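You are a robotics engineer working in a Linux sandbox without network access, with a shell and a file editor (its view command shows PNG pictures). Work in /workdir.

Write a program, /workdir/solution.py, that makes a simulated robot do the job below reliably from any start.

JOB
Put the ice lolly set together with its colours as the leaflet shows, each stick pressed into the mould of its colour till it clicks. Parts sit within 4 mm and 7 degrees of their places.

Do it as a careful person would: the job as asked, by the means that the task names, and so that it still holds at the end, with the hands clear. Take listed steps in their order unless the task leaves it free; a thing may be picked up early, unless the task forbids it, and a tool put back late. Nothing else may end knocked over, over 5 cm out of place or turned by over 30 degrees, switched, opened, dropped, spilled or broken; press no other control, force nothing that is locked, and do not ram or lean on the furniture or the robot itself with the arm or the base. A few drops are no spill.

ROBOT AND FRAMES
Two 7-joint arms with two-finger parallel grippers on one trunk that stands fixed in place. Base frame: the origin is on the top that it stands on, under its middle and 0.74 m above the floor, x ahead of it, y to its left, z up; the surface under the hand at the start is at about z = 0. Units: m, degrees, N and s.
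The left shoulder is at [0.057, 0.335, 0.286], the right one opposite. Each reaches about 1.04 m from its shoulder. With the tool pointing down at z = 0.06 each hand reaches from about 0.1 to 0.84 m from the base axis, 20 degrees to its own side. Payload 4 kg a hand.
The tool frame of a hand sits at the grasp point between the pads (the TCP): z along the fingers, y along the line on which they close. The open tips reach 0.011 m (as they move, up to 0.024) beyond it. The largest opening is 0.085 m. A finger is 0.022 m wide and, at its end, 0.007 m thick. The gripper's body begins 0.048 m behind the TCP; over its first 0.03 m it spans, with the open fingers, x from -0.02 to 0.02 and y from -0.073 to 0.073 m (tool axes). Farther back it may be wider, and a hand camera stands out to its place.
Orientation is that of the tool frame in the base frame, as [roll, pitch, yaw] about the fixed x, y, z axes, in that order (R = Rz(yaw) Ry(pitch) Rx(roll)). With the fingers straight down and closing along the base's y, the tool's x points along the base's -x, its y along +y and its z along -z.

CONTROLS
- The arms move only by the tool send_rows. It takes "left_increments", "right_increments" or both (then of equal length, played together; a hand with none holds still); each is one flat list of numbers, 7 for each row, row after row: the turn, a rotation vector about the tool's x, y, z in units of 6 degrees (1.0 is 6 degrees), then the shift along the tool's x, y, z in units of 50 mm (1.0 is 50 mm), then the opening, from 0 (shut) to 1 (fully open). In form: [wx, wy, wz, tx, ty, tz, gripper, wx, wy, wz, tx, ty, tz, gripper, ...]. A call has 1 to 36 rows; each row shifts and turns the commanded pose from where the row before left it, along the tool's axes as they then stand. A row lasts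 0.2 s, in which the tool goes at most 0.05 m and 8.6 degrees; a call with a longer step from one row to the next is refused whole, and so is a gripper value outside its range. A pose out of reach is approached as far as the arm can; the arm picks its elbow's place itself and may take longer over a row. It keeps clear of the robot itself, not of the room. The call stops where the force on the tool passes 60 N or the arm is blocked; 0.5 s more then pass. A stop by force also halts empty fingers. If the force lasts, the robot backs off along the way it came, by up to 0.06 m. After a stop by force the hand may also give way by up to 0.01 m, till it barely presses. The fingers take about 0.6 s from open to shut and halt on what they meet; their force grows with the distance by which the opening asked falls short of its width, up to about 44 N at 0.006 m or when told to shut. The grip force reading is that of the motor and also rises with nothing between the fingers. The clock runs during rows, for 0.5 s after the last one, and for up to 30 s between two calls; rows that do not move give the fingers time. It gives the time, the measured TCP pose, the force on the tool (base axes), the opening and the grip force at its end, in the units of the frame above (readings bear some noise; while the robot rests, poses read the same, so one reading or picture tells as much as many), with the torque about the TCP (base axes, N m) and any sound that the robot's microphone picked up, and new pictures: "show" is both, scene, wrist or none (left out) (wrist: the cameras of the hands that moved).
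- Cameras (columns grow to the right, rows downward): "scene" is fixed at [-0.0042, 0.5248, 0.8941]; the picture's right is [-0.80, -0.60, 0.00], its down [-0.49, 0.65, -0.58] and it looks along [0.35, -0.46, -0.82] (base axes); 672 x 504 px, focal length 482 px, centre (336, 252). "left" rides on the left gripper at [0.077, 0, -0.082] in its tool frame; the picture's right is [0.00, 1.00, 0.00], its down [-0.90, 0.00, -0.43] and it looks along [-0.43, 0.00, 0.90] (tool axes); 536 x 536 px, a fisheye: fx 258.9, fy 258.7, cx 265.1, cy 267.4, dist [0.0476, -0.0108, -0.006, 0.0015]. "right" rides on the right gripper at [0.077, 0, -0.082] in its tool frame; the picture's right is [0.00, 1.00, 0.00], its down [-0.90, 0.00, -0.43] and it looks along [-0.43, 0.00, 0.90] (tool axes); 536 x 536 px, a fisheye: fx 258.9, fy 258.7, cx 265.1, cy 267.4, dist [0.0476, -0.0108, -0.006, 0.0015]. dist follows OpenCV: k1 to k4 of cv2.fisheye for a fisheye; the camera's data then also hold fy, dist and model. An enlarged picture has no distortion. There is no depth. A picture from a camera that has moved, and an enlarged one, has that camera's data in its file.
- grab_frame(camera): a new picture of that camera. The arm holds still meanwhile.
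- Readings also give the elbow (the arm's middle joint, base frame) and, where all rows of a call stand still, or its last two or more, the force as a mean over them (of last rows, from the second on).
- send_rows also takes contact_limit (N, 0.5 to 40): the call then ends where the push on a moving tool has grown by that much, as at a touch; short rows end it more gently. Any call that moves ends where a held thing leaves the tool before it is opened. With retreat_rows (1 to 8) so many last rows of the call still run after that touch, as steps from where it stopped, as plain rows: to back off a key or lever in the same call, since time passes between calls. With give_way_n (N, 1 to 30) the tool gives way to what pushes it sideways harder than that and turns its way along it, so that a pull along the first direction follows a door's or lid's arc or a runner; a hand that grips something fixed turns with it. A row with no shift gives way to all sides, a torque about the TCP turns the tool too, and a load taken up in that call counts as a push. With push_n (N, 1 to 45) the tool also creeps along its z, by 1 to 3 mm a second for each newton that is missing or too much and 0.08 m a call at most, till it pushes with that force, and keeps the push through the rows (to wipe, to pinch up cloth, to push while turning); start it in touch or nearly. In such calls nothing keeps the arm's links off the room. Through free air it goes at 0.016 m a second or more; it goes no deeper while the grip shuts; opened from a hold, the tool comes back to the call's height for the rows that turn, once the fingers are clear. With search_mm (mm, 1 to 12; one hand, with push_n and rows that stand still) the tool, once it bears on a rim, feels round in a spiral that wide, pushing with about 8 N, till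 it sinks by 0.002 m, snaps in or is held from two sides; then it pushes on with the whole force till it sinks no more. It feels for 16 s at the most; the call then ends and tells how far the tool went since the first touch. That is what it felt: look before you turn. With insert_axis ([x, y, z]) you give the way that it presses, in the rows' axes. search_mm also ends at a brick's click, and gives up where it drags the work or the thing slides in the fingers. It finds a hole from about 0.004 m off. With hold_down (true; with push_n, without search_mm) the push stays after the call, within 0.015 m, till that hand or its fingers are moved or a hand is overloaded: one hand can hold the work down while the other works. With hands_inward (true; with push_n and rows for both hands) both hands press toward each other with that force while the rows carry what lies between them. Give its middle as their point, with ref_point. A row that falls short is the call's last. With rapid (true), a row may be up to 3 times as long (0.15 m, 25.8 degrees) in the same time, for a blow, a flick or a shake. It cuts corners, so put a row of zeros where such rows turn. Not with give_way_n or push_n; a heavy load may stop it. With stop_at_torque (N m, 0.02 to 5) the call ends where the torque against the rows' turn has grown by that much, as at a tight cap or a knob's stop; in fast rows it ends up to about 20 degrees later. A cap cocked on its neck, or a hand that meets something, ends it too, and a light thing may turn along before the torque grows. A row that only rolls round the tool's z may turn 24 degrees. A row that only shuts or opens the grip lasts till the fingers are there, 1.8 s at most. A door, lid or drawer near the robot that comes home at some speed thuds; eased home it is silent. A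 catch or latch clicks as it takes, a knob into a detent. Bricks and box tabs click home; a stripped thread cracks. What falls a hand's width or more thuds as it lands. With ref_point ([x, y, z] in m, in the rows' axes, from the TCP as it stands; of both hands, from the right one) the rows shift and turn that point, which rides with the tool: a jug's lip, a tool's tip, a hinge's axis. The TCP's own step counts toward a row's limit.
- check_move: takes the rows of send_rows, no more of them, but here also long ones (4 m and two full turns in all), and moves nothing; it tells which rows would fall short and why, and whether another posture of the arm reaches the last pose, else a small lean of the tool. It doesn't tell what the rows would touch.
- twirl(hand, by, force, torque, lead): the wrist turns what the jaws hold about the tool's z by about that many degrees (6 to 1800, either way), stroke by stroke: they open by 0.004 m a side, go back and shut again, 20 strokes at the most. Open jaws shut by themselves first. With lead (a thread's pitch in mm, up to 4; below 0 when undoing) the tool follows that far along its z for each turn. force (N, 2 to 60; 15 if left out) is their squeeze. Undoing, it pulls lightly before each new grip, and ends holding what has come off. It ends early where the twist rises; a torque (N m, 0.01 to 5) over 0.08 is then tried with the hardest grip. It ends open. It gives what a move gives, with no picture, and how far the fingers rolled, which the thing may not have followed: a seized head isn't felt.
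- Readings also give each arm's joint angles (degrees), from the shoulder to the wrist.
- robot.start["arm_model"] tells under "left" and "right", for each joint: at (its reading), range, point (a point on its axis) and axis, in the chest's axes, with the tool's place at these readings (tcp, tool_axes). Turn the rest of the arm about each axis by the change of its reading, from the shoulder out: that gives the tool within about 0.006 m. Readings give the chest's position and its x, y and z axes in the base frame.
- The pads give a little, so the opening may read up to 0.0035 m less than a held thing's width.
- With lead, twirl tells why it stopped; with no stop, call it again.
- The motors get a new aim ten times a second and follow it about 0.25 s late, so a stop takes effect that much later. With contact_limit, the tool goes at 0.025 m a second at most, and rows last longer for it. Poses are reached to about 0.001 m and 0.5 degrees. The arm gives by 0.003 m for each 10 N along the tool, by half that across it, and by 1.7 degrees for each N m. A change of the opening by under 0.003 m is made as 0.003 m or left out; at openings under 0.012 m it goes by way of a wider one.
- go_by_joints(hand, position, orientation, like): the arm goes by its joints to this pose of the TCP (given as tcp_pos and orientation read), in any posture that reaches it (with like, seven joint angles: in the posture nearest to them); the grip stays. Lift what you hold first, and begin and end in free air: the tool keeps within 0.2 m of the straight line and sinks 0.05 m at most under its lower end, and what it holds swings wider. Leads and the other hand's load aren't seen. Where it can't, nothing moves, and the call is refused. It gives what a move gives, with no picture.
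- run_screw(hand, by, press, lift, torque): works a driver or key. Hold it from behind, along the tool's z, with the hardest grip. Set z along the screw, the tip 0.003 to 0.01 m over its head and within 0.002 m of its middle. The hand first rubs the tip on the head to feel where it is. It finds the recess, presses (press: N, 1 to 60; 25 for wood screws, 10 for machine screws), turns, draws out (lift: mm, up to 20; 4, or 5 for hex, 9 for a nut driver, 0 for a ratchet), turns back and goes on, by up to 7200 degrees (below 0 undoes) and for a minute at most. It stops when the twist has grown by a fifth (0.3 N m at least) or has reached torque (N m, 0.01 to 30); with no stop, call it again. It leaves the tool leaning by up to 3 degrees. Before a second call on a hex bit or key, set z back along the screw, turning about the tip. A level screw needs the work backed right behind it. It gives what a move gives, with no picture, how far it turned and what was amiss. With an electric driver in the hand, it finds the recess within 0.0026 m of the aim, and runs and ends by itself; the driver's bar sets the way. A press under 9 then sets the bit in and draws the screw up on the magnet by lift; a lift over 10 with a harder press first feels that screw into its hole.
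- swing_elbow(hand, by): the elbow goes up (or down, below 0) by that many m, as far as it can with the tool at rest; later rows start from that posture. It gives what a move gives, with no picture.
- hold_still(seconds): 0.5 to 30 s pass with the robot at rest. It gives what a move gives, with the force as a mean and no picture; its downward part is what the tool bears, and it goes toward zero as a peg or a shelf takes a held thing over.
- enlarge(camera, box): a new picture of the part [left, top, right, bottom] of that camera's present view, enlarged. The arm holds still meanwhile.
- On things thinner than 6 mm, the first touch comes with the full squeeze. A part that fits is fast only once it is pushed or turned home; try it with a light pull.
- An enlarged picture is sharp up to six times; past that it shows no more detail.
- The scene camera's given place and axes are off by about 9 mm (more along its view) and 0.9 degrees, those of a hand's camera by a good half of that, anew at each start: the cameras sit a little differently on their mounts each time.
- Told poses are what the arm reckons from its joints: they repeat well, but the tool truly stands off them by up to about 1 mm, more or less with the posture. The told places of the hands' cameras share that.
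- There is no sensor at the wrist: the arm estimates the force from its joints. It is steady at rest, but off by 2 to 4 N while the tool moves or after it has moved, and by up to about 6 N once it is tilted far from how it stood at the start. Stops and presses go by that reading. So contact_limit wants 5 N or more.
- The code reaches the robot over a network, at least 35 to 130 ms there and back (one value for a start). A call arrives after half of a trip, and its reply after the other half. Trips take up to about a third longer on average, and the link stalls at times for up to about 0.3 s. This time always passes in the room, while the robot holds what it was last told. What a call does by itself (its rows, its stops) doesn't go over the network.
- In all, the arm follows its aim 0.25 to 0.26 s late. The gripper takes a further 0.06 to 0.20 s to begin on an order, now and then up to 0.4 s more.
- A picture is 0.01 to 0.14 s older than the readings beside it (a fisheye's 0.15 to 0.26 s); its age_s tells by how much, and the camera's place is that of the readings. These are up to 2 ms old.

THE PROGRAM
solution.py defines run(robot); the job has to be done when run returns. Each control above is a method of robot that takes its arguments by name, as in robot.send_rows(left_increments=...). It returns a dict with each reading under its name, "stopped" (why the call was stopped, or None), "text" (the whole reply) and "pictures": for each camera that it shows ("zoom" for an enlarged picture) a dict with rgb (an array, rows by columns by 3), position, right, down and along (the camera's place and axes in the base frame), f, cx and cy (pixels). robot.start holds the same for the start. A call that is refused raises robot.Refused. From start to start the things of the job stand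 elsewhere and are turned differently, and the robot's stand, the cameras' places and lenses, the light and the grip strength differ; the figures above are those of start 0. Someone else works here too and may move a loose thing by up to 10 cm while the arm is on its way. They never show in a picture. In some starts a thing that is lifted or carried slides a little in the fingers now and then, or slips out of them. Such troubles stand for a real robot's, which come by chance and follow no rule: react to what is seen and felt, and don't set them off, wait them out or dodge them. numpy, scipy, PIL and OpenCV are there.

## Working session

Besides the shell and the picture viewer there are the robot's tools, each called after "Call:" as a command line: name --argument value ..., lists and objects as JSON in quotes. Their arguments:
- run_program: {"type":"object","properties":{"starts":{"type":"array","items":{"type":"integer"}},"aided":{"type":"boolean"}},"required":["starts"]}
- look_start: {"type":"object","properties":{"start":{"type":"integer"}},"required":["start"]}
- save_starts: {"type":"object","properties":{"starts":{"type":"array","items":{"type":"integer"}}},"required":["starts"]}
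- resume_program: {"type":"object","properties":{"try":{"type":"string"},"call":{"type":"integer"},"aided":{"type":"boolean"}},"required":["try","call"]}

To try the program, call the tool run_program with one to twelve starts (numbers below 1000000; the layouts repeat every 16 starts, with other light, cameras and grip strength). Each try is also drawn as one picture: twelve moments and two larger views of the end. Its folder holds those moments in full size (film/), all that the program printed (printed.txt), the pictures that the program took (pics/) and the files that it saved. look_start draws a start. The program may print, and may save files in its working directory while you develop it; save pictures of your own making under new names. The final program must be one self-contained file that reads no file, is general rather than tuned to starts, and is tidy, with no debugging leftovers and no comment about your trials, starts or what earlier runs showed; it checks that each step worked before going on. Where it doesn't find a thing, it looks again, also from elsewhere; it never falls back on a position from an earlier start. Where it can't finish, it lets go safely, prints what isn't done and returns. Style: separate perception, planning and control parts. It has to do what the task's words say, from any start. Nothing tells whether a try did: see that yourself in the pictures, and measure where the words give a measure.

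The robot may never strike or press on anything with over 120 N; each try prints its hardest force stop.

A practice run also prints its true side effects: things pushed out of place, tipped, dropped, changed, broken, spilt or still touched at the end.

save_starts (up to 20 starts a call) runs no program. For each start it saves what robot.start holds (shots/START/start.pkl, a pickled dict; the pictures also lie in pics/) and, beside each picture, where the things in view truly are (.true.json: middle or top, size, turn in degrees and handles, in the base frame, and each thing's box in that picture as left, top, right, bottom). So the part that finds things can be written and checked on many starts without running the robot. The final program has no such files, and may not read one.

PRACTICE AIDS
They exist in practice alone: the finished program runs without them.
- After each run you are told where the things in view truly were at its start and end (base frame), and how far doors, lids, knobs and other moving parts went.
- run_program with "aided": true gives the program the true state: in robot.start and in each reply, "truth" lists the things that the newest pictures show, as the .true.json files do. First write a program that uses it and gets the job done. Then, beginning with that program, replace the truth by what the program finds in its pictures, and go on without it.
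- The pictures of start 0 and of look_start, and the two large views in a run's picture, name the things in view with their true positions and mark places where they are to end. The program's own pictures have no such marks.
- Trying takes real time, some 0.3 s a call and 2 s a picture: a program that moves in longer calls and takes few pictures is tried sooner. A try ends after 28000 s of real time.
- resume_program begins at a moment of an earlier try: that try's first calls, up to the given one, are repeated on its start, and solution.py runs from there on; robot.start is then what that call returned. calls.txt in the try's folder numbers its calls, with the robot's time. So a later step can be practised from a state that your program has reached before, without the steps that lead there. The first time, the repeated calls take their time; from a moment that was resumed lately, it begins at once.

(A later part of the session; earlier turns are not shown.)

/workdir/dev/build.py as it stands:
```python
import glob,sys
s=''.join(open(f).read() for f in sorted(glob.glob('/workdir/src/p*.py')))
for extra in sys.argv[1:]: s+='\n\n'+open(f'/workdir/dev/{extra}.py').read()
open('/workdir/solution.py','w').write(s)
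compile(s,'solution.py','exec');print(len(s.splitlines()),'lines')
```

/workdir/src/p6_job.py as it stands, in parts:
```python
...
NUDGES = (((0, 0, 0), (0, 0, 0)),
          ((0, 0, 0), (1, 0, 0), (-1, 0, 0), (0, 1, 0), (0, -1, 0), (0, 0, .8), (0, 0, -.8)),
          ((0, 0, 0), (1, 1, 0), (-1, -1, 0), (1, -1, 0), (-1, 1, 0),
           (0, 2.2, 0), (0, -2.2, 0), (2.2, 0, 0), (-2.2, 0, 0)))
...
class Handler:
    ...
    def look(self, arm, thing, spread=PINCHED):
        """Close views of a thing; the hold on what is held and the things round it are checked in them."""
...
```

```bash
cd /workdir && grep -v "DOUBT" runs/029_start80/log.txt | cut -c1-170 | awk '/PLAN/{c++} c>=1' | head -90
```

```text
  105 PLAN #28 second end ('1.2', 'left p0 lean0 pen0', None, 'left p0 lean0 pen0') 0.2s
  116    refit second end v16 q0.89 f0.98 n196 (468.8 186.2 0.2|-0.0 0.0 16.2) shift [-1.2  0.8  0.2 -0.  -0.  -0.2  0.4] 
  119    refit second end v18 q0.91 f0.93 n412 (468.8 186.1 0.1|-0.0 0.0 16.1) shift [-0.  -0.1  0.1 -0.  -0.  -0.   0.3] 
  122    #38 send l {'contact_limit': 6.0} [468.  186.2  45.9] F [ 0.8 -1.   1. ] w37.5 
  126 PLAN #40 second end ('1.0', None, None, 'left p0 lean0 pen0') 0.1s
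  129    #41 go_b l {} [391.9 217.  159.9] F [-0.3 -0.4  0. ] w0.0 stopped : the held thing left the tool heard: thud
  132 PRINT Looking everything over: the second end slipped out of the left hand.
  132 LOCATE second end
  132  look_at [400. 220.   0.]
  138    seated second end v20 q0.01 f0.51 n110 (348.5 234.3 4.8|0.3 -0.7 -105.2) shift [-0.   0.7 -0.3 -0.8 -0.1 -0.3  0.5] 
  138    seated second end v20 q0.00 f0.87 n117 (351.7 232.7 -3.4|-0.3 0.2 -104.8) shift [ 3.4 -1.5 -8.5  0.3  0.3  0.1 -0.4] 
  138    best second end v20 q0.75 f0.81 n189 (415.3 250.0 8.0|-63.7 90.0 -17.5) shift [-0.5 -1.7  0.  -0.  -0.   0.5  0. ] 5.1s
  138 PLAN #47 second end None 0.1s
  138 PLAN #47 second end None 1.3s
  138 PLAN #47 second end None 0.4s
  138 PLAN #47 second end None 1.1s
  138 DRAG second end ('left', array([ 46. , -38.6,   0. ]))
  179    #50 send l {'contact_limit': 6.0} [387.9 311.7  30.9] F [0.8 0.1 0.9] w0.0 
  182    #51 send l {'contact_limit': 6.0} [434.4 273.4  30.7] F [-1.1 -0.5  0. ] w0.0 
  184  look_at [319.7 125.8   5.2]
  189   ABSENT v21 ['second end']
  205   ABSENT v23 ['second end']
  205    refit base v23 q0.98 f1.00 n996 (319.3 126.1 0.0|0.0 -0.0 -104.9) shift [-0.4  0.4 -0.1  0.   0.  -0.1  0.5] 
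  205 LOCATE second end
  205  look_at [440. 280.   0.]
  212    seated second end v25 q0.00 f0.34 n88 (349.0 234.7 4.7|0.3 -0.1 -105.1) shift [ 0.6  0.4 -0.3 -0.2 -0.3 -0.2 -0.2] 
  212    seated second end v25 q0.00 f0.51 n130 (352.9 236.1 3.9|-0.7 0.3 -100.0) shift [ 5.1  1.5 -1.1  0.4  0.6  5.   0. ] 
  212    best second end v25 q0.81 f0.83 n186 (449.5 212.0 6.1|162.9 89.0 -157.9) shift [ 1.1 -2.1 -8.3 -0.4  0.9 -0.   0.3] 2.5s
  212 PLAN #63 second end None 0.1s
  212 PLAN #63 second end None 1.4s
  212 PLAN #63 second end None 0.5s
  212 PLAN #63 second end None 1.2s
  212 DRAG second end ('left', array([ 10.4, -59.1,   0. ]))
  254    #66 send l {'contact_limit': 6.0} [461.7 293.1  30.6] F [0.1 0.1 1.7] w0.0 
  258    #67 send l {'contact_limit': 6.0} [471.8 234.5  30.9] F [-0.3  1.2 -0.7] w0.0 
  259  look_at [319.3 126.1   5. ]
  263   ABSENT v26 ['second end']
  278   ABSENT v28 ['second end']
  278    refit base v28 q0.98 f1.00 n995 (319.3 126.2 0.1|-0.0 -0.0 -104.9) shift [-0.   0.   0.1  0.   0.  -0.   0.5] 
  278 LOCATE second end
  278  look_at [480. 240.   0.]
  282    seated second end v30 q0.01 f0.53 n90 (347.5 238.8 4.7|-0.4 -0.1 -104.6) shift [-0.5  4.4 -0.3 -0.   0.4  0.3 -0.1] 
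  282    seated second end v30 q0.00 f0.65 n80 (352.1 237.2 3.2|-2.2 -4.2 -105.2) shift [ 5.6  4.6 -1.9 -3.5  3.2 -0.3  0. ] 
  282    best second end v30 q0.86 f0.94 n189 (448.9 168.0 5.7|-174.1 87.6 -132.8) shift [-0.5 -2.  -9.3 -1.7  1.6  0.1  0. ] 2.1s
  282 PLAN #79 second end ('7.2', 'left p3 lean2 pen1', 'right p2 lean45 pen2', 'right p2 lean15 pen2') 0.3s
  292    refit second end v32 q0.81 f0.85 n251 (448.4 168.3 8.1|-18.4 90.0 22.7) shift [-0.4  0.2  0.2  0.  -0.  -0.2  0.1] 
  297    refit second end v34 q0.78 f0.72 n524 (448.4 168.3 7.9|-75.8 89.9 -34.8) shift [-0.   0.1 -0.1 -0.  -0.1 -0.   0.2] 
  303    #95 send l {'contact_limit': 6.0} [471.7 174.2  24.4] F [-0.3 -0.1  1.1] w67.2 
  307 PLAN #97 second end ('5.1', None, 'right p2 lean45 pen2', 'right p2 lean15 pen2') 0.2s
  322    held second end v36 q0.84 f0.87 n194 (495.0 141.2 98.5|14.4 46.0 -91.3) shift [ 3.2  1.6 -0.9 -3.6  1.1  0.  -0.1] 0.7s
  322    held second end v38 q0.86 f0.88 n163 (497.0 139.0 97.8|16.8 45.2 -89.8) shift [-1.4 -0.2  2.   0.5 -1.2  1.4 -0.2] 0.6s
  328    held second end v40 q0.91 f0.89 n337 (497.0 138.9 97.8|16.7 45.2 -89.8) shift [-0.1 -0.   0.1  0.   0.  -0.  -0.2] 1.2s
  335    #116 send r {'contact_limit': 6.0} [515.7 101.7 135.8] F [0.5 0.  0.4] w38.4 
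  339    held second end v42 q0.67 f0.85 n175 (497.4 138.0 97.7|17.1 45.2 -89.8) shift [ 0.1  0.7 -0.7  0.   0.3  0.  -0.2] 0.7s
  339 PLAN #121 second end ('1.5', None, None, 'right p2 lean15 pen0') 0.1s
  353    held second end v44 q0.86 f0.89 n178 (348.3 234.4 124.2|0.0 -0.2 75.3) shift [-0.  -0.7  1.2 -0.2 -0.1 -0.1 -0.1] 0.7s
  353    refit base v44 q0.91 f0.91 n357 (323.2 124.9 -0.5|-0.1 -0.0 -104.8) shift [ 3.9 -1.3 -0.5  0.   0.1  0.1 -0.1] 
  360    held second end v46 q0.84 f0.83 n181 (352.3 233.0 28.8|-0.4 0.0 75.2) shift [ 0.5 -0.   0.3 -0.2 -0.2  0.1 -0.1] 0.6s
  360    refit base v46 q0.84 f0.85 n211 (323.1 125.0 0.0|-0.0 0.0 -105.0) shift [-0.2  0.2  0.   0.  -0.  -0.1 -0.1] 
  363   insert (351.8 232.8 23.6|0.3 0.0 74.7) goal (352.0 233.2 5.0|0.0 0.0 75.0)
  369    #137 send r {'contact_limit': 6.0} [319.3 241.9  51.6] F [-1.7  0.9  0.5] w15.9 row 10 : 
  369   inserted True [-1.   0.4  0.4]
  371    refit base v48 q0.70 f0.70 n366 (323.1 125.1 -0.3|-0.0 -0.0 -104.8) shift [ 0.   0.1 -0.3 -0.   0.   0.2 -0.5] 
  371    seated second end v48 q0.85 f0.90 n165 (352.2 233.0 4.2|-0.6 -0.3 -105.1) shift [-0.9 -0.1 -0.8 -0.1  0.7 -0.2 -0.1] 
  371    seated second end v48 q0.86 f0.96 n165 (352.7 232.8 3.8|-0.4 -0.4 -105.1) shift [-0.6 -0.2 -1.2 -0.2  0.5 -0.2  0. ] 
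  371 PLAN #141 first end ('0.7', 'right p0 lean0 pen0', None, 'right p0 lean0 pen0') 0.2s
  377    refit first end v50 q0.87 f0.95 n200 (470.9 55.7 -0.2|0.0 -0.0 -3.0) shift [ 1.  -1.1 -0.2  0.  -0.  -0.2 -0.9] 
  382    refit first end v52 q0.86 f0.75 n421 (471.0 55.6 -0.1|0.1 -0.0 -3.1) shift [ 0.1 -0.  -0.1  0.1 -0.  -0.1 -0.8] 
  385    #154 send r {'contact_limit': 6.0} [471.1  55.8  46.5] F [ 0.3  1.2 -0.6] w37.5 
  388 PLAN #156 first end ('0.5', None, None, 'right p0 lean0 pen0') 0.1s
  394    held first end v54 q0.87 f0.95 n191 (295.8 17.1 124.3|-0.1 -0.2 74.8) shift [-0.2  0.2  0.7 -0.1 -0.   0.3 -0. ] 0.7s
  394    refit base v54 q0.88 f0.81 n312 (321.3 125.4 0.2|0.0 -0.0 -105.0) shift [-3.5  0.5  0.2 -0.  -0.  -0.2  0.3] 
  401    held first end v56 q0.85 f0.91 n192 (292.4 16.6 29.5|-0.3 0.1 75.0) shift [-0.  -0.2 -0.2  0.   0.   0.1 -0.1] 0.7s
  401    refit base v56 q0.92 f0.97 n273 (322.0 125.2 0.4|0.1 0.0 -105.2) shift [ 0.6 -0.1  0.4  0.  -0.1 -0.2  0.3] 
  403   insert (292.4 16.7 23.8|-0.3 0.2 75.0) goal (292.5 17.2 5.0|0.0 0.0 74.8)
  409    #171 send r {'contact_limit': 6.0} [292.1  17.5  51.5] F [-0.4 -0.2  0.3] w15.9 row 10 : 
  409   inserted True [-0.1  0.3 -0.7]
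  411    refit base v58 q0.87 f0.86 n358 (321.3 125.3 0.2|0.1 -0.0 -105.0) shift [-0.6  0.1  0.2 -0.1 -0.1  0.2  0.2] 
  411    seated first end v58 q0.90 f0.99 n184 (292.4 17.8 3.8|-1.4 0.0 -104.8) shift [ 0.9  0.4 -1.2  0.4  1.3  0.2 -0. ] 
  411    seated first end v58 q0.90 f0.99 n184 (292.5 17.8 3.5|-1.4 0.0 -104.9) shift [ 0.9  0.4 -1.5  0.4  1.3  0.2  0.1] 
  411 PLAN #175 rack ('1.0', 'left p0 lean0 pen0', None, 'left p0 lean0 pen0') 0.1s
  426    refit rack v59 q0.90 f0.91 n452 (317.7 -216.6 0.2|0.0 0.0 87.9) shift [-1.8  1.5  0.2 -0.   0.  -0.1 -0.2] 
  431    refit rack v60 q0.91 f0.91 n953 (318.0 -216.9 0.9|-0.0 0.1 88.1) shift [ 0.3 -0.3  0.9 -0.1  0.   0.1 -0.4] 
  436    #190 send l {'contact_limit': 6.0} [ 317.5 -216.6   33. ] F [0.5 0.4 0.7] w33.6 
  439 PLAN #192 rack ('0.4', None, None, 'left p0 lean0 pen0') 0.0s
  444    held rack v62 q0.91 f0.92 n813 (512.3 73.8 170.2|0.2 0.1 75.2) shift [ 0.7  2.4  1.3 -0.1 -0.1 -0.1 -0. ] 2.6s
  444    refit base v62 q0.79 f0.94 n94 (317.1 126.1 -0.1|-0.0 0.0 -104.8) shift [-4.2  0.7 -0.1  0.  -0.   0.2 -0.2] 
  450    held rack v63 q0.89 f0.90 n505 (318.6 124.8 170.2|0.1 0.0 75.2) shift [ 0.3  0.1 -0.2 -0.  -0.   0.   0. ] 1.4s
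  457    held rack v64 q0.88 f0.91 n504 (320.7 124.6 76.2|0.2 -0.0 75.3) shift [ 0.  -0.2 -0.4  0.  -0.  -0.1  0.1] 1.5s
  460   insert (320.9 124.6 70.8|-0.2 0.3 74.8) goal (320.7 125.1 50.7|0.0 0.0 75.0)
```

```bash
cd /workdir
cp -r src bak/ctx12_a && python dev/build.py dbg stress && awk 'length>120' src/*.py | head
```

```text
2317 lines
```

Call:
run_program --starts '[1000,1001,1002,1003,1004,1005,1006,1007]' --aided true

```text
start 1000: the program ran to its end; ended at 2496 s after 1355 calls; force stops 0; side effects: none; picture: runs/030_start1000/film.png
truly, at the start (base frame, m): lolly stand base middle [0.278, -0.23, 0.008], turned -176.0 degrees; stand end middle [0.345, -0.058, 0.028], turned 4.0 degrees; stand end middle [0.336, -0.366, 0.028], turned 154.0 degrees; mould rack middle [0.238, -0.574, 0.014], turned -8.0 degrees; red lolly mould middle [0.521, -0.025, 0.04], turned -167.0 degrees; orange lolly mould middle [0.265, -0.062, 0.04], turned -149.0 degrees; yellow lolly mould middle [0.58, 0.118, 0.04], turned 61.0 degrees; green lolly mould middle [0.455, 0.137, 0.04], turned -25.0 degrees; blue lolly mould middle [0.497, -0.097, 0.04], turned 106.0 degrees; purple lolly mould middle [0.334, 0.081, 0.04], turned -6.0 degrees; red lolly stick middle [0.551, -0.673, 0.016], turned 48.0 degrees; orange lolly stick middle [0.651, -0.578, 0.018], turned -168.0 degrees; yellow lolly stick middle [0.587, -0.319, 0.018], turned -41.0 degrees; green lolly stick middle [0.491, -0.231, 0.018], turned 18.0 degrees; blue lolly stick middle [0.578, -0.456, 0.018], turned -103.0 degrees; purple lolly stick middle [0.472, -0.356, 0.018], turned -92.0 degrees
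truly, at the end (base frame, m): lolly stand base middle [0.279, -0.23, 0.008], turned -176.0 degrees; stand end middle [0.391, -0.223, 0.033], turned 4.0 degrees; stand end middle [0.168, -0.238, 0.033], turned 4.0 degrees; mould rack middle [0.279, -0.231, 0.065], turned 4.0 degrees; red lolly mould middle [0.348, -0.26, 0.045], turned 4.0 degrees; orange lolly mould middle [0.283, -0.263, 0.045], turned -176.0 degrees; yellow lolly mould middle [0.216, -0.268, 0.045], turned 3.0 degrees; green lolly mould middle [0.342, -0.193, 0.045], turned 4.0 degrees; blue lolly mould middle [0.278, -0.198, 0.046], turned 4.0 degrees; purple lolly mould middle [0.21, -0.202, 0.045], turned 4.0 degrees; red lolly stick middle [0.348, -0.26, 0.075], turned 3.0 degrees; orange lolly stick middle [0.282, -0.263, 0.076], turned 3.0 degrees; yellow lolly stick middle [0.216, -0.268, 0.075], turned 4.0 degrees; green lolly stick middle [0.342, -0.193, 0.075], turned 5.0 degrees; blue lolly stick middle [0.277, -0.198, 0.076], turned 3.0 degrees; purple lolly stick middle [0.21, -0.202, 0.075], turned 4.0 degrees
The set is put together.

start 1001: the program ran to its end; ended at 2038 s after 1185 calls; force stops 0; side effects: none; picture: runs/030_start1001/film.png
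truly, at the start (base frame, m): lolly stand base middle [0.274, 0.106, 0.008], turned -95.0 degrees; stand end middle [0.414, 0.082, 0.028], turned 10.0 degrees; stand end middle [0.477, 0.026, 0.028], turned 148.0 degrees; mould rack middle [0.27, -0.168, 0.014], turned -92.0 degrees; red lolly mould middle [0.424, 0.222, 0.04], turned 91.0 degrees; orange lolly mould middle [0.325, 0.452, 0.04], turned -114.0 degrees; yellow lolly mould middle [0.347, 0.281, 0.04], turned 150.0 degrees; green lolly mould middle [0.304, 0.348, 0.04], turned -30.0 degrees; blue lolly mould middle [0.236, 0.342, 0.04], turned -42.0 degrees; purple lolly mould middle [0.45, 0.551, 0.04], turned -162.0 degrees; red lolly stick middle [0.516, -0.112, 0.018], turned -139.0 degrees; orange lolly stick middle [0.509, -0.3, 0.018], turned 112.0 degrees; yellow lolly stick middle [0.516, 0.228, 0.018], turned 75.0 degrees; green lolly stick middle [0.543, -0.213, 0.018], turned 179.0 degrees; blue lolly stick middle [0.12, -0.08, 0.018], turned 94.0 degrees; purple lolly stick middle [0.392, -0.313, 0.018], turned -81.0 degrees
truly, at the end (base frame, m): lolly stand base middle [0.287, 0.105, 0.008], turned -98.0 degrees; stand end middle [0.301, 0.216, 0.033], turned 82.0 degrees; stand end middle [0.271, -0.006, 0.033], turned 82.0 degrees; mould rack middle [0.286, 0.106, 0.065], turned -98.0 degrees; red lolly mould middle [0.326, 0.166, 0.045], turned 82.0 degrees; orange lolly mould middle [0.317, 0.1, 0.045], turned -98.0 degrees; yellow lolly mould middle [0.309, 0.036, 0.045], turned 82.0 degrees; green lolly mould middle [0.261, 0.176, 0.045], turned -97.0 degrees; blue lolly mould middle [0.252, 0.111, 0.045], turned 82.0 degrees; purple lolly mould middle [0.244, 0.044, 0.045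], turned 83.0 degrees; red lolly stick middle [0.326, 0.166, 0.075], turned -98.0 degrees; orange lolly stick middle [0.317, 0.1, 0.075], turned 82.0 degrees; yellow lolly stick middle [0.309, 0.036, 0.075], turned 83.0 degrees; green lolly stick middle [0.261, 0.176, 0.075], turned 82.0 degrees; blue lolly stick middle [0.252, 0.111, 0.075], turned 82.0 degrees; purple lolly stick middle [0.244, 0.044, 0.075], turned 83.0 degrees
The set is put together.

start 1002: the program ran to its end; ended at 2249 s after 1272 calls; force stops 0; side effects: none; picture: runs/030_start1002/film.png
truly, at the start (base frame, m): lolly stand base middle [0.228, 0.18, 0.008], turned -98.0 degrees; stand end middle [0.459, 0.366, 0.028], turned 145.0 degrees; stand end middle [0.343, 0.084, 0.028], turned 7.0 degrees; mould rack middle [0.195, -0.133, 0.014], turned 120.0 degrees; red lolly mould middle [0.365, 0.527, 0.04], turned 68.0 degrees; orange lolly mould middle [0.476, 0.543, 0.04], turned 175.0 degrees; yellow lolly mould middle [0.358, 0.243, 0.04], turned 102.0 degrees; green lolly mould middle [0.523, 0.462, 0.04], turned -19.0 degrees; blue lolly mould middle [0.565, 0.275, 0.04], turned 71.0 degrees; purple lolly mould middle [0.482, 0.218, 0.04], turned 104.0 degrees; red lolly stick middle [0.562, -0.073, 0.018], turned 159.0 degrees; orange lolly stick middle [0.405, -0.23, 0.018], turned -117.0 degrees; yellow lolly stick middle [0.508, -0.242, 0.018], turned 130.0 degrees; green lolly stick middle [0.425, 0.048, 0.018], turned 7.0 degrees; blue lolly stick middle [0.545, 0.067, 0.018], turned 74.0 degrees; purple lolly stick middle [0.663, -0.157, 0.018], turned 95.0 degrees
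truly, at the end (base frame, m): lolly stand base middle [0.229, 0.18, 0.008], turned -98.0 degrees; stand end middle [0.245, 0.292, 0.033], turned 82.0 degrees; stand end middle [0.212, 0.07, 0.033], turned -98.0 degrees; mould rack middle [0.229, 0.181, 0.065], turned 82.0 degrees; red lolly mould middle [0.272, 0.241, 0.045], turned -98.0 degrees; orange lolly mould middle [0.261, 0.176, 0.045], turned 82.0 degrees; yellow lolly mould middle [0.252, 0.11, 0.045], turned 82.0 degrees; green lolly mould middle [0.206, 0.251, 0.045], turned -98.0 degrees; blue lolly mould middle [0.196, 0.186, 0.045], turned 82.0 degrees; purple lolly mould middle [0.186, 0.12, 0.045], turned 82.0 degrees; red lolly stick middle [0.271, 0.242, 0.075], turned 82.0 degrees; orange lolly stick middle [0.261, 0.176, 0.075], turned 81.0 degrees; yellow lolly stick middle [0.252, 0.11, 0.075], turned 82.0 degrees; green lolly stick middle [0.206, 0.251, 0.075], turned -98.0 degrees; blue lolly stick middle [0.196, 0.186, 0.075], turned 82.0 degrees; purple lolly stick middle [0.186, 0.12, 0.075], turned 82.0 degrees
The set is put together.

start 1003: the program ran to its end; ended at 2135 s after 1249 calls; force stops 0; side effects: none; picture: runs/030_start1003/film.png
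truly, at the start (base frame, m): lolly stand base middle [0.22, 0.025, 0.008], turned 3.0 degrees; stand end middle [0.342, 0.362, 0.028], turned 65.0 degrees; stand end middle [0.404, 0.146, 0.028], turned 175.0 degrees; mould rack middle [0.178, -0.189, 0.014], turned -4.0 degrees; red lolly mould middle [0.513, 0.305, 0.04], turned -67.0 degrees; orange lolly mould middle [0.463, 0.411, 0.04], turned -88.0 degrees; yellow lolly mould middle [0.166, 0.133, 0.04], turned 23.0 degrees; green lolly mould middle [0.372, 0.237, 0.04], turned 54.0 degrees; blue lolly mould middle [0.456, 0.297, 0.04], turned -90.0 degrees; purple lolly mould middle [0.482, 0.224, 0.04], turned -58.0 degrees; red lolly stick middle [0.45, -0.082, 0.018], turned 118.0 degrees; orange lolly stick middle [0.579, -0.292, 0.018], turned -42.0 degrees; yellow lolly stick middle [0.528, -0.068, 0.018], turned -6.0 degrees; green lolly stick middle [0.388, -0.067, 0.018], turned 79.0 degrees; blue lolly stick middle [0.524, -0.256, 0.018], turned -172.0 degrees; purple lolly stick middle [0.51, -0.143, 0.018], turned -128.0 degrees
truly, at the end (base frame, m): lolly stand base middle [0.22, 0.025, 0.008], turned 3.0 degrees; stand end middle [0.109, 0.019, 0.033], turned -177.0 degrees; stand end middle [0.332, 0.031, 0.033], turned -177.0 degrees; mould rack middle [0.221, 0.025, 0.065], turned 3.0 degrees; red lolly mould middle [0.288, -0.005, 0.045], turned 3.0 degrees; orange lolly mould middle [0.222, -0.008, 0.045], turned 3.0 degrees; yellow lolly mould middle [0.157, -0.012, 0.045], turned -177.0 degrees; green lolly mould middle [0.286, 0.062, 0.045], turned 3.0 degrees; blue lolly mould middle [0.219, 0.057, 0.045], turned -177.0 degrees; purple lolly mould middle [0.154, 0.054,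 0.045], turned -177.0 degrees; red lolly stick middle [0.288, -0.005, 0.075], turned 2.0 degrees; orange lolly stick middle [0.222, -0.008, 0.075], turned -177.0 degrees; yellow lolly stick middle [0.157, -0.012, 0.075], turned -177.0 degrees; green lolly stick middle [0.286, 0.062, 0.075], turned -177.0 degrees; blue lolly stick middle [0.219, 0.057, 0.075], turned 2.0 degrees; purple lolly stick middle [0.154, 0.054, 0.076], turned 3.0 degrees
The set is put together.

start 1004: the program ran to its end; ended at 1963 s after 1191 calls; force stops 0; side effects: none; picture: runs/030_start1004/film.png
truly, at the start (base frame, m): lolly stand base middle [0.364, -0.109, 0.008], turned 128.0 degrees; stand end middle [0.169, 0.244, 0.028], turned -65.0 degrees; stand end middle [0.148, 0.094, 0.028], turned 175.0 degrees; mould rack middle [0.668, -0.148, 0.014], turned -113.0 degrees; red lolly mould middle [0.096, -0.068, 0.04], turned -143.0 degrees; orange lolly mould middle [-0.035, 0.187, 0.04], turned 96.0 degrees; yellow lolly mould middle [0.4, 0.071, 0.04], turned -174.0 degrees; green lolly mould middle [0.088, 0.104, 0.04], turned -138.0 degrees; blue lolly mould middle [0.044, 0.214, 0.04], turned -170.0 degrees; purple lolly mould middle [0.19, -0.049, 0.04], turned 121.0 degrees; red lolly stick middle [0.793, 0.077, 0.018], turned -37.0 degrees; orange lolly stick middle [0.612, 0.234, 0.018], turned -104.0 degrees; yellow lolly stick middle [0.334, 0.211, 0.018], turned -142.0 degrees; green lolly stick middle [0.736, 0.304, 0.018], turned -178.0 degrees; blue lolly stick middle [0.487, 0.175, 0.018], turned -146.0 degrees; purple lolly stick middle [0.567, 0.04, 0.018], turned -96.0 degrees
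truly, at the end (base frame, m): lolly stand base middle [0.364, -0.109, 0.008], turned 128.0 degrees; stand end middle [0.295, -0.021, 0.033], turned -52.0 degrees; stand end middle [0.432, -0.198, 0.033], turned -52.0 degrees; mould rack middle [0.364, -0.109, 0.065], turned -52.0 degrees; red lolly mould middle [0.35, -0.038, 0.045], turned 128.0 degrees; orange lolly mould middle [0.389, -0.088, 0.045], turned -52.0 degrees; yellow lolly mould middle [0.43, -0.141, 0.045], turned -51.0 degrees; green lolly mould middle [0.297, -0.078, 0.045], turned 128.0 degrees; blue lolly mould middle [0.338, -0.13, 0.045], turned 128.0 degrees; purple lolly mould middle [0.38, -0.181, 0.045], turned 128.0 degrees; red lolly stick middle [0.35, -0.038, 0.075], turned 128.0 degrees; orange lolly stick middle [0.389, -0.088, 0.075], turned 128.0 degrees; yellow lolly stick middle [0.43, -0.141, 0.075], turned 128.0 degrees; green lolly stick middle [0.297, -0.078, 0.075], turned -52.0 degrees; blue lolly stick middle [0.338, -0.13, 0.075], turned 128.0 degrees; purple lolly stick middle [0.38, -0.181, 0.075], turned 128.0 degrees
The set is put together.

start 1005: the program ran to its end; ended at 4822 s after 3658 calls; force stops 0; side effects: none; picture: runs/030_start1005/film.png
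truly, at the start (base frame, m): lolly stand base middle [0.283, 0.059, 0.008], turned -87.0 degrees; stand end middle [0.629, 0.378, 0.028], turned -177.0 degrees; stand end middle [0.532, -0.023, 0.028], turned -177.0 degrees; mould rack middle [0.209, -0.259, 0.014], turned -89.0 degrees; red lolly mould middle [0.454, 0.328, 0.04], turned -23.0 degrees; orange lolly mould middle [0.42, 0.427, 0.04], turned -52.0 degrees; yellow lolly mould middle [0.343, 0.267, 0.04], turned -97.0 degrees; green lolly mould middle [0.581, 0.499, 0.04], turned 18.0 degrees; blue lolly mould middle [0.412, 0.506, 0.04], turned 31.0 degrees; purple lolly mould middle [0.54, 0.283, 0.04], turned -89.0 degrees; red lolly stick middle [0.499, -0.277, 0.052], turned -90.0 degrees; orange lolly stick middle [0.584, -0.32, 0.018], turned 44.0 degrees; yellow lolly stick middle [0.573, -0.205, 0.018], turned 12.0 degrees; green lolly stick middle [0.435, 0.208, 0.018], turned 64.0 degrees; blue lolly stick middle [0.421, -0.01, 0.018], turned -104.0 degrees; purple lolly stick middle [0.336, -0.269, 0.018], turned -42.0 degrees
truly, at the end (base frame, m): lolly stand base middle [0.284, 0.063, 0.008], turned -88.0 degrees; stand end middle [0.279, 0.175, 0.033], turned -88.0 degrees; stand end middle [0.289, -0.049, 0.033], turned 92.0 degrees; mould rack middle [0.284, 0.063, 0.065], turned -88.0 degrees; red lolly mould middle [0.314, 0.131, 0.045], turned -87.0 degrees; orange lolly mould middle [0.316, 0.065, 0.045], turned -88.0 degrees; yellow lolly mould middle [0.319, -0.001, 0.045], turned -87.0 degrees; green lolly mould middle [0.248, 0.127, 0.045], turned -87.0 degrees; blue lolly mould middle [0.251, 0.062, 0.045], turned -87.0 degrees; purple lolly mould middle [0.254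, -0.004, 0.045], turned -88.0 degrees; red lolly stick middle [0.314, 0.131, 0.075], turned -88.0 degrees; orange lolly stick middle [0.316, 0.065, 0.075], turned 94.0 degrees; yellow lolly stick middle [0.319, -0.001, 0.075], turned 93.0 degrees; green lolly stick middle [0.248, 0.127, 0.075], turned -88.0 degrees; blue lolly stick middle [0.251, 0.062, 0.075], turned -88.0 degrees; purple lolly stick middle [0.254, -0.004, 0.075], turned -88.0 degrees
The set is put together.

start 1006: the program ran to its end; ended at 2057 s after 1185 calls; force stops 0; side effects: none; picture: runs/030_start1006/film.png
truly, at the start (base frame, m): lolly stand base middle [0.25, 0.122, 0.008], turned -8.0 degrees; stand end middle [0.284, 0.309, 0.028], turned -99.0 degrees; stand end middle [0.472, 0.181, 0.028], turned 147.0 degrees; mould rack middle [0.227, -0.253, 0.014], turned 79.0 degrees; red lolly mould middle [0.493, 0.31, 0.04], turned 47.0 degrees; orange lolly mould middle [0.199, 0.337, 0.04], turned -66.0 degrees; yellow lolly mould middle [0.383, 0.269, 0.04], turned 135.0 degrees; green lolly mould middle [0.298, 0.391, 0.04], turned 20.0 degrees; blue lolly mould middle [0.558, 0.188, 0.04], turned -93.0 degrees; purple lolly mould middle [0.538, 0.413, 0.04], turned -125.0 degrees; red lolly stick middle [0.573, -0.191, 0.018], turned 35.0 degrees; orange lolly stick middle [0.562, -0.123, 0.018], turned 14.0 degrees; yellow lolly stick middle [0.37, -0.059, 0.018], turned 105.0 degrees; green lolly stick middle [0.463, -0.355, 0.018], turned 116.0 degrees; blue lolly stick middle [0.556, -0.303, 0.018], turned 1.0 degrees; purple lolly stick middle [0.469, 0.058, 0.018], turned 137.0 degrees
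truly, at the end (base frame, m): lolly stand base middle [0.25, 0.122, 0.008], turned -8.0 degrees; stand end middle [0.138, 0.137, 0.033], turned 172.0 degrees; stand end middle [0.361, 0.108, 0.033], turned -8.0 degrees; mould rack middle [0.25, 0.123, 0.065], turned 172.0 degrees; red lolly mould middle [0.311, 0.081, 0.045], turned -8.0 degrees; orange lolly mould middle [0.245, 0.09, 0.045], turned -7.0 degrees; yellow lolly mould middle [0.179, 0.099, 0.045], turned 172.0 degrees; green lolly mould middle [0.319, 0.147, 0.045], turned -8.0 degrees; blue lolly mould middle [0.255, 0.156, 0.045], turned 172.0 degrees; purple lolly mould middle [0.19, 0.165, 0.045], turned 172.0 degrees; red lolly stick middle [0.311, 0.081, 0.075], turned 173.0 degrees; orange lolly stick middle [0.245, 0.09, 0.075], turned -8.0 degrees; yellow lolly stick middle [0.179, 0.099, 0.075], turned 172.0 degrees; green lolly stick middle [0.319, 0.147, 0.075], turned 172.0 degrees; purple lolly stick middle [0.19, 0.165, 0.075], turned 172.0 degrees
The set is put together.

start 1007: the program ran to its end; ended at 2139 s after 1233 calls; force stops 0; side effects: none; picture: runs/030_start1007/film.png
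truly, at the start (base frame, m): lolly stand base middle [0.181, 0.131, 0.008], turned -75.0 degrees; stand end middle [0.494, -0.042, 0.028], turned -105.0 degrees; stand end middle [0.419, 0.205, 0.028], turned 14.0 degrees; mould rack middle [0.15, -0.13, 0.014], turned -4.0 degrees; red lolly mould middle [0.429, 0.441, 0.04], turned 117.0 degrees; orange lolly mould middle [0.241, 0.335, 0.04], turned -4.0 degrees; yellow lolly mould middle [0.473, 0.081, 0.04], turned 108.0 degrees; green lolly mould middle [0.543, 0.368, 0.04], turned 173.0 degrees; blue lolly mould middle [0.568, 0.072, 0.04], turned -128.0 degrees; purple lolly mould middle [0.515, 0.235, 0.04], turned 8.0 degrees; red lolly stick middle [0.349, -0.31, 0.018], turned -37.0 degrees; orange lolly stick middle [0.265, -0.293, 0.018], turned 2.0 degrees; yellow lolly stick middle [0.331, -0.007, 0.018], turned -17.0 degrees; green lolly stick middle [0.499, -0.133, 0.052], turned -90.0 degrees; blue lolly stick middle [0.624, -0.303, 0.018], turned -106.0 degrees; purple lolly stick middle [0.627, -0.243, 0.018], turned 30.0 degrees
truly, at the end (base frame, m): lolly stand base middle [0.182, 0.131, 0.008], turned -75.0 degrees; stand end middle [0.211, 0.023, 0.033], turned -75.0 degrees; stand end middle [0.152, 0.239, 0.033], turned 105.0 degrees; mould rack middle [0.182, 0.131, 0.065], turned 105.0 degrees; red lolly mould middle [0.197, 0.204, 0.045], turned 105.0 degrees; orange lolly mould middle [0.214, 0.141, 0.045], turned -75.0 degrees; yellow lolly mould middle [0.231, 0.077, 0.045], turned 105.0 degrees; green lolly mould middle [0.132, 0.187, 0.045], turned 105.0 degrees; blue lolly mould middle [0.149, 0.123, 0.045], turned -75.0 degrees; purple lolly mould middle [0.168, 0.058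, 0.045], turned -75.0 degrees; red lolly stick middle [0.197, 0.204, 0.075], turned -76.0 degrees; orange lolly stick middle [0.214, 0.141, 0.075], turned -75.0 degrees; yellow lolly stick middle [0.231, 0.077, 0.075], turned -74.0 degrees; green lolly stick middle [0.132, 0.187, 0.075], turned 105.0 degrees; blue lolly stick middle [0.149, 0.123, 0.075], turned 106.0 degrees; purple lolly stick middle [0.168, 0.058, 0.075], turned 105.0 degrees
The set is put together.
```

```bash
cd /workdir; python dev/stays.py 030; for r in 1005 1001; do echo == $r; grep "PRINT\|STRESS\|DRAG\|inserted False" runs/030_start$r/log.txt | cut -c1-140; done; grep -n "blue stick" runs/030_start1006/log.txt | tail -5 | cut -c1-170; ls runs/030_start1006/film | tail -4
```

```text
030_start1000 aflet v418/419 q0.75 d3 block v418/419 q0.72 d2
030_start1001 aflet v353/354 q0.79 d2 block v354/354 q0.90 d0
030_start1002 aflet v345/378 q0.79 d3 block v377/378 q0.89 d3
030_start1003 aflet v370/370 q0.73 d1 block v370/370 q0.81 d1
030_start1004 aflet v364/365 q0.77 d2 block v365/365 q0.85 d1
030_start1005 aflet v638/638 q0.74 d2 block v638/638 q0.91 d1
030_start1006 aflet v338/348 q0.82 d7 block v334/348 q0.91 d2
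030_start1007 aflet v312/362 q0.74 d1 block v361/362 q0.77 d1
== 1005
  163 STRESS drop second end (471.6 209.7 162.9|-0.3 -0.0 -42.3)
  172 PRINT Looking everything over: the second end slipped out of the left hand.
  256 STRESS drop second end (524.0 163.9 108.9|3.3 34.8 -102.8)
  266 PRINT Looking everything over: the second end slipped out of the right hand.
  318   inserted False [-0.  -0.3 16.5]
  370   inserted False [-0.2 -0.4 16.1]
  432   inserted False [-0.6 -1.9 16.3]
  435 PRINT Trying again: the second end did not go home.
  456   inserted False [ 0.  -0.6 15.8]
  510   inserted False [-0.9 -0.6 15.7]
  577   inserted False [ 0.8 -1.9 16.6]
  580 PRINT Trying again: the second end did not go home.
  654   inserted False [ 0.3  0.4 15.7]
  709   inserted False [ 0.4 -0.1 16.3]
  772   inserted False [ 0.2 -2.4 15.8]
  775 PRINT Trying again: the second end did not go home.
  798   inserted False [-0.1 -0.5 15.5]
  849   inserted False [ 0.3 -0.3 16. ]
  915   inserted False [ 0.1 -2.3 16.6]
  918 PRINT Trying again: the second end did not go home.
  984   inserted False [-0.2 -0.  15.2]
 1039   inserted False [ 0.5 -0.2 16. ]
 1105   inserted False [ 0.9 -2.1 16.3]
 1107 PRINT Trying again: the second end did not go home.
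 1132   inserted False [-0.1 -0.6 15.9]
 1188   inserted False [-0.1  0.1 15.8]
 1252   inserted False [-0.  -2.  15.7]
 1254 PRINT Trying again: the second end did not go home.
 1317   inserted False [ 0.2  0.2 16.7]
 1371   inserted False [ 0.1 -0.  16. ]
 1435   inserted False [ 0.3 -2.3 15.8]
 1438 PRINT Trying again: the second end did not go home.
 1460   inserted False [-0.5  0.  16. ]
 1514   inserted False [ 0.2 -0.7 16.1]
 1579   inserted False [-0.8 -2.7 15.5]
 1582 PRINT Trying again: the second end did not go home.
 1607 PRINT Looking everything over: there is no way to bring the second end to its place.
 1648   inserted False [ 0.8 -0.1 16.1]
 1704   inserted False [-0.1  0.3 15.5]
 1769   inserted False [-0.3 -1.8 15.9]
 1772 PRINT Trying again: the second end did not go home.
 1792   inserted False [ 0.  -0.1 15.8]
 1842   inserted False [-0.3  0.5 16.1]
 1908   inserted False [-0.5 -2.1 16. ]
 1910 PRINT Trying again: the second end did not go home.
 1972   inserted False [ 0.5 -0.7 15.9]
 2028   inserted False [ 0.6 -0.8 16.4]
 2092   inserted False [ 0.4 -2.1 15.5]
 2094 PRINT Trying again: the second end did not go home.
 2115   inserted False [ 0.  -1.  15.5]
 2168   inserted False [ 0.3  0.3 15.8]
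 2235   inserted False [ 0.6 -2.2 16.2]
 2237 PRINT Trying again: the second end did not go home.
 2303   inserted False [ 0.2  0.  16.4]
 2355   inserted False [ 0.8  0.3 15.9]
 2420   inserted False [ 0.2 -1.4 16.9]
 2423 PRINT Trying again: the second end did not go home.
 2446   inserted False [ 0.   0.3 15.5]
 2498   inserted False [-0.4 -0.2 16.3]
 2561   inserted False [ 0.2 -2.2 15.9]
 2564 PRINT Trying again: the second end did not go home.
 2627   inserted False [-0.2 -0.  15.8]
 2680   inserted False [-0.2 -0.5 16.3]
 2746   inserted False [ 0.8 -2.4 16.5]
 2748 PRINT Trying again: the second end did not go home.
 2770   inserted False [ 0.4  0.3 15.7]
 2825   inserted False [-0.4 -0.4 15.6]
 2887   inserted False [ 0.1 -2.8 15.8]
 2890 PRINT Trying again: the second end did not go home.
 2916 PRINT Looking everything over: there is no way to bring the second end to its place.
 2936 PRINT Looking everything over: the second end slipped out of the right hand.
 3177 PRINT Trying again: the rack is not where it was.
 3424 STRESS drop blue mould (424.4 470.4 83.9|-0.4 0.1 23.5)
 3434 PRINT Looking everything over: the blue mould slipped out of the left hand.
 3767 STRESS drop orange stick (606.0 -123.8 99.1|92.3 -20.0 98.8)
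 3778 PRINT Looking everything over: the orange stick slipped out of the right hand.
 3824 PRINT Trying again: the orange stick does not lie as it seemed.
 3870 STRESS drop orange stick (653.8 37.5 210.2|106.5 70.9 82.8)
 3878 PRINT Looking everything over: the orange stick slipped out of the right hand.
 4075 STRESS drop yellow stick (576.7 -214.5 155.3|106.1 -0.0 12.4)
 4082 PRINT Looking everything over: the yellow stick slipped out of the right hand.
 4162 STRESS drop yellow stick (411.2 61.7 141.0|55.3 2.8 153.5)
 4171 PRINT Looking everything over: the yellow stick slipped out of the left hand.
 4306 PRINT Trying again: the blue stick does not lie as it seemed.
 4344 STRESS drop blue stick (422.0 7.9 128.8|85.0 4.4 -146.8)
 4353 PRINT Looking everything over: the blue stick slipped out of the right hand.
 4533 STRESS drop green stick (481.0 31.0 134.6|62.7 -10.5 10.3)
 4547 PRINT Looking everything over: the green stick slipped out of the right hand.
 4822 PRINT The set is put together.
== 1001
  118 STRESS drop first end (309.4 197.6 116.7|-0.2 0.0 72.4)
  126 PRINT Looking everything over: the first end slipped out of the right hand.
  144 DRAG first end ('right', array([ 56.4, -20.5,   0. ]))
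  263 STRESS drop first end (367.6 158.6 101.5|-54.1 75.7 -145.9)
  272 PRINT Looking everything over: the first end slipped out of the left hand.
  345 PRINT Trying again: it is unclear how the first end sits in the left hand.
  529 STRESS drop rack (268.2 -166.7 140.7|0.0 0.2 88.0)
  536 PRINT Looking everything over: the rack slipped out of the left hand.
  583 STRESS drop rack (418.9 -36.6 135.9|0.0 -0.0 84.8)
  591 PRINT Looking everything over: the rack slipped out of the left hand.
  728 PRINT Looking everything over: the orange mould slipped out of the left hand.
  773 STRESS drop red mould (409.7 212.6 86.6|-0.0 0.1 89.7)
  780 PRINT Looking everything over: the red mould slipped out of the left hand.
  827 STRESS drop red mould (413.7 183.3 92.6|82.0 -1.0 102.6)
  837 PRINT Looking everything over: the red mould slipped out of the left hand.
 1080 STRESS drop blue mould (247.5 317.1 92.5|-0.1 0.0 130.2)
 1090 PRINT Looking everything over: the blue mould slipped out of the right hand.
 1144 STRESS drop blue mould (262.3 216.9 113.5|-0.2 -0.2 106.3)
 1152 PRINT Looking everything over: the blue mould slipped out of the right hand.
 1529 STRESS drop red stick (416.0 158.5 243.2|74.0 -1.0 179.6)
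 1536 PRINT Looking everything over: the red stick slipped out of the left hand.
 2038 PRINT The set is put together.
521: 1820    seated blue stick v306 q0.81 f0.89 n168 (256.3 155.6 85.3|0.7 0.7 171.9) shift [ 0.7  0.3  0.3 -0.8 -0.6 -0.3 -0.4] 
551: 1916    seated blue stick v323 q0.69 f0.72 n180 (254.6 156.0 83.9|0.5 0.4 172.1) shift [ 1.1  0.4 -1.1 -0.6 -0.3 -0.3 -0.3] 
552: 1916    seated blue stick v323 q0.71 f0.71 n178 (254.6 156.0 83.4|1.4 0.9 172.1) shift [ 1.   0.6 -1.6 -1.6 -0.7 -0.2 -0.2] 
595: 2047    seated blue stick v348 q0.74 f0.81 n179 (255.0 156.3 83.6|0.8 0.6 172.3) shift [ 0.5  0.5 -1.4 -0.9 -0.4  0.1 -0.3] 
596: 2047    seated blue stick v348 q0.77 f0.85 n179 (255.0 156.3 83.2|1.5 0.9 172.2) shift [ 0.4  0.6 -1.8 -1.6 -0.7  0.  -0.2] 
08_1133s.png
09_1435s.png
10_1682s.png
11_2057s.png
```

View /workdir/runs/030_start1006/film.png

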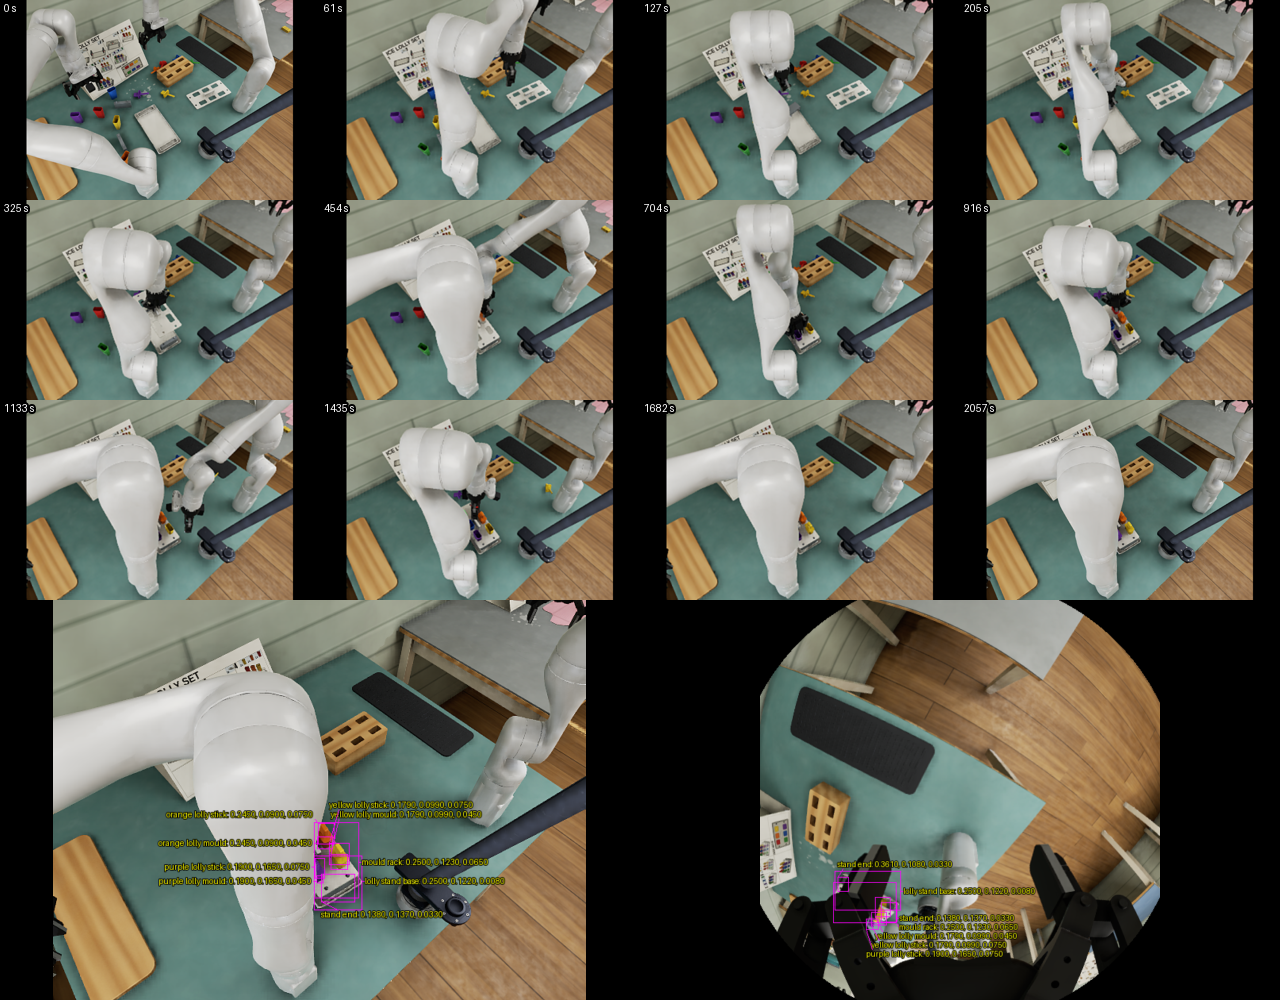

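```bash
cd /workdir && grep -v "DOUBT" runs/030_start1005/log.txt | awk '$1>=256 && $1<=380' | cut -c1-190 | head -60
```

```text
  256 STRESS drop second end (524.0 163.9 108.9|3.3 34.8 -102.8)
  257    #104 send r {} [483.8 146.6 144.7] F [-1.6 -0.2  0.6] w29.9  heard: thud
  266 PRINT Looking everything over: the second end slipped out of the right hand.
  266 LOCATE second end
  266  look_at [280. 180.   0.]
  269   ABSENT v37 ['green stick']
  272    seated second end v38 q0.01 f0.69 n141 (273.7 173.6 6.8|-0.0 -0.1 -87.2) shift [-2.4  3.3  1.8 -0.1  0.1 -0.1  0.7] 
  272    seated second end v38 q0.01 f0.67 n151 (272.8 173.1 9.3|1.9 -0.7 -87.3) shift [-4.3  3.   4.2 -0.5 -1.9 -0.2  0.5] 
  272    best second end v38 q0.69 f0.78 n68 (483.6 175.9 15.9|-0.0 -0.0 74.3) shift [11.8 -6.6 -0.1  0.  -0.  -6.8 -0.1] 3.7s
  272   TRUTH stand end ([0.532, -0.023, 0.028], -177.0, 0) mine (483.6 175.9 15.9|-0.0 -0.0 74.3)
  272 LOCATE green stick
  272    best green stick v38 q0.75 f0.85 n131 (376.0 208.6 15.4|106.0 -0.0 74.4) shift [ 0.8  2.2 -0.1 -0.  -0.   1.8 -0.3] 3.2s
  272   TRUTH green lolly stick ([0.366, 0.21, 0.018], 74.0, 106) mine (376.0 208.6 15.4|106.0 -0.0 74.4)
  272 PLAN #112 second end ('0.9', 'right p0 lean0 pen0', None, 'right p0 lean0 pen0') 0.1s
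  284    refit second end v40 q0.84 f0.81 n190 (488.4 177.0 9.9|0.7 0.3 74.5) shift [ 5.2  1.1 -6.  -0.1  0.8  0.2  0.1] 
  288    refit second end v42 q0.86 f0.74 n403 (489.4 176.8 9.2|1.3 0.1 74.4) shift [ 1.2 -0.3 -0.7  0.3  0.5 -0.1  0.3] 
  292    #123 send r {'contact_limit': 6.0} [490.  176.   54.7] F [0.4 0.4 0.9] w38.4 
  295 PLAN #125 second end ('0.5', None, None, 'right p0 lean0 pen0') 0.1s
  298    held second end v44 q0.82 f0.83 n183 (275.5 170.7 125.5|0.2 0.4 92.4) shift [ 0.1  0.9 -0.5  0.3  0.2  0.5 -0.3] 0.7s
  298    refit base v44 q0.93 f0.98 n303 (283.7 60.4 -0.2|0.0 -0.1 -87.1) shift [ 1.9  1.9 -0.3 -0.   0.  -0.   0.3] 
  304    held second end v46 q0.84 f0.87 n199 (277.6 172.4 29.4|0.1 -0.3 93.1) shift [ 0.2  0.2 -0.5 -0.  -0.  -0.  -0.2] 0.8s
  304    refit base v46 q0.91 f0.93 n298 (283.6 60.9 -0.3|0.1 0.0 -87.0) shift [-0.1  0.5 -0.3  0.  -0.1  0.1  0.3] 
  307   insert (277.8 172.5 24.1|-0.1 0.1 93.2) goal (277.8 172.7 5.0|0.0 0.0 93.0)
  312    #138 send r {'contact_limit': 6.0} [278.  170.9  61.2] F [-0.8 -0.2  1. ] w16.0 row 5 : 
  317    #144 send r {'contact_limit': 6.0} [277.9 171.3  61. ] F [0.6 0.5 2.3] w16.0 row 4 : 
  318   inserted False [-0.  -0.3 16.5]
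  321    held second end v48 q0.87 f0.92 n179 (275.5 171.3 125.9|0.1 -0.4 92.8) shift [-0.2 -0.4 -0.  -0.6  0.1 -0.1 -0.4] 0.8s
  321    refit base v48 q0.94 f0.99 n304 (283.8 60.5 0.0|-0.0 -0.0 -87.1) shift [ 0.2 -0.4  0.  -0.   0.  -0.1  0.3] 
  328    held second end v50 q0.84 f0.83 n181 (277.2 172.3 28.2|0.4 0.2 92.8) shift [ 0.5  0.1  0.5 -0.   0.2 -0.  -0.4] 0.8s
  328    refit base v50 q0.92 f0.97 n303 (283.3 60.7 -0.2|0.0 0.0 -87.1) shift [-0.5  0.2 -0.2  0.  -0.  -0.   0. ] 
  330   insert (277.7 172.6 24.0|0.0 0.1 92.8) goal (277.6 172.6 5.0|0.0 0.0 92.9)
  335    #159 send r {'contact_limit': 6.0} [278.3 170.7  61.1] F [ 1.4 -0.5  2.4] w16.0 row 5 : 
  341    #165 send r {'contact_limit': 6.0} [278.1 172.2  61.1] F [ 0.6 -0.1  2. ] w16.0 row 5 : 
  346    #171 send r {'contact_limit': 6.0} [278.2 170.1  61.3] F [-0.3 -0.5  2.6] w16.0 row 5 : 
  352    #177 send r {'contact_limit': 6.0} [278.1 170.6  61. ] F [-0.1  0.2  2.9] w16.0 row 5 : 
  358    #183 send r {'contact_limit': 6.0} [279.4 171.3  61.1] F [-1.2  0.2  1.3] w16.0 row 6 : 
  364    #189 send r {'contact_limit': 6.0} [278.1 171.5  61. ] F [1.2 0.1 1.7] w16.0 row 6 : 
  369    #195 send r {'contact_limit': 6.0} [278.4 170.8  61.1] F [0.6 0.2 1.5] w16.0 row 5 : 
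  370   inserted False [-0.2 -0.4 16.1]
  373    held second end v52 q0.86 f0.84 n183 (275.4 172.0 125.5|0.4 -0.6 92.6) shift [-0.6 -0.   0.2 -0.2 -0.   0.1 -0.4] 0.8s
  373    refit base v52 q0.94 f0.99 n304 (283.4 60.8 -0.2|-0.0 0.0 -87.2) shift [ 0.2  0.  -0.2  0.   0.  -0.   0.3] 
  380    held second end v54 q0.86 f0.83 n184 (277.8 172.4 29.4|-0.3 0.4 93.1) shift [ 0.2 -0.1 -0.2  0.2  0.1  0.  -0.3] 0.8s
  380    refit base v54 q0.94 f0.99 n304 (283.7 60.8 -0.3|0.1 0.0 -87.0) shift [ 0.3  0.1 -0.3  0.  -0.1  0.1  0.1] 
```

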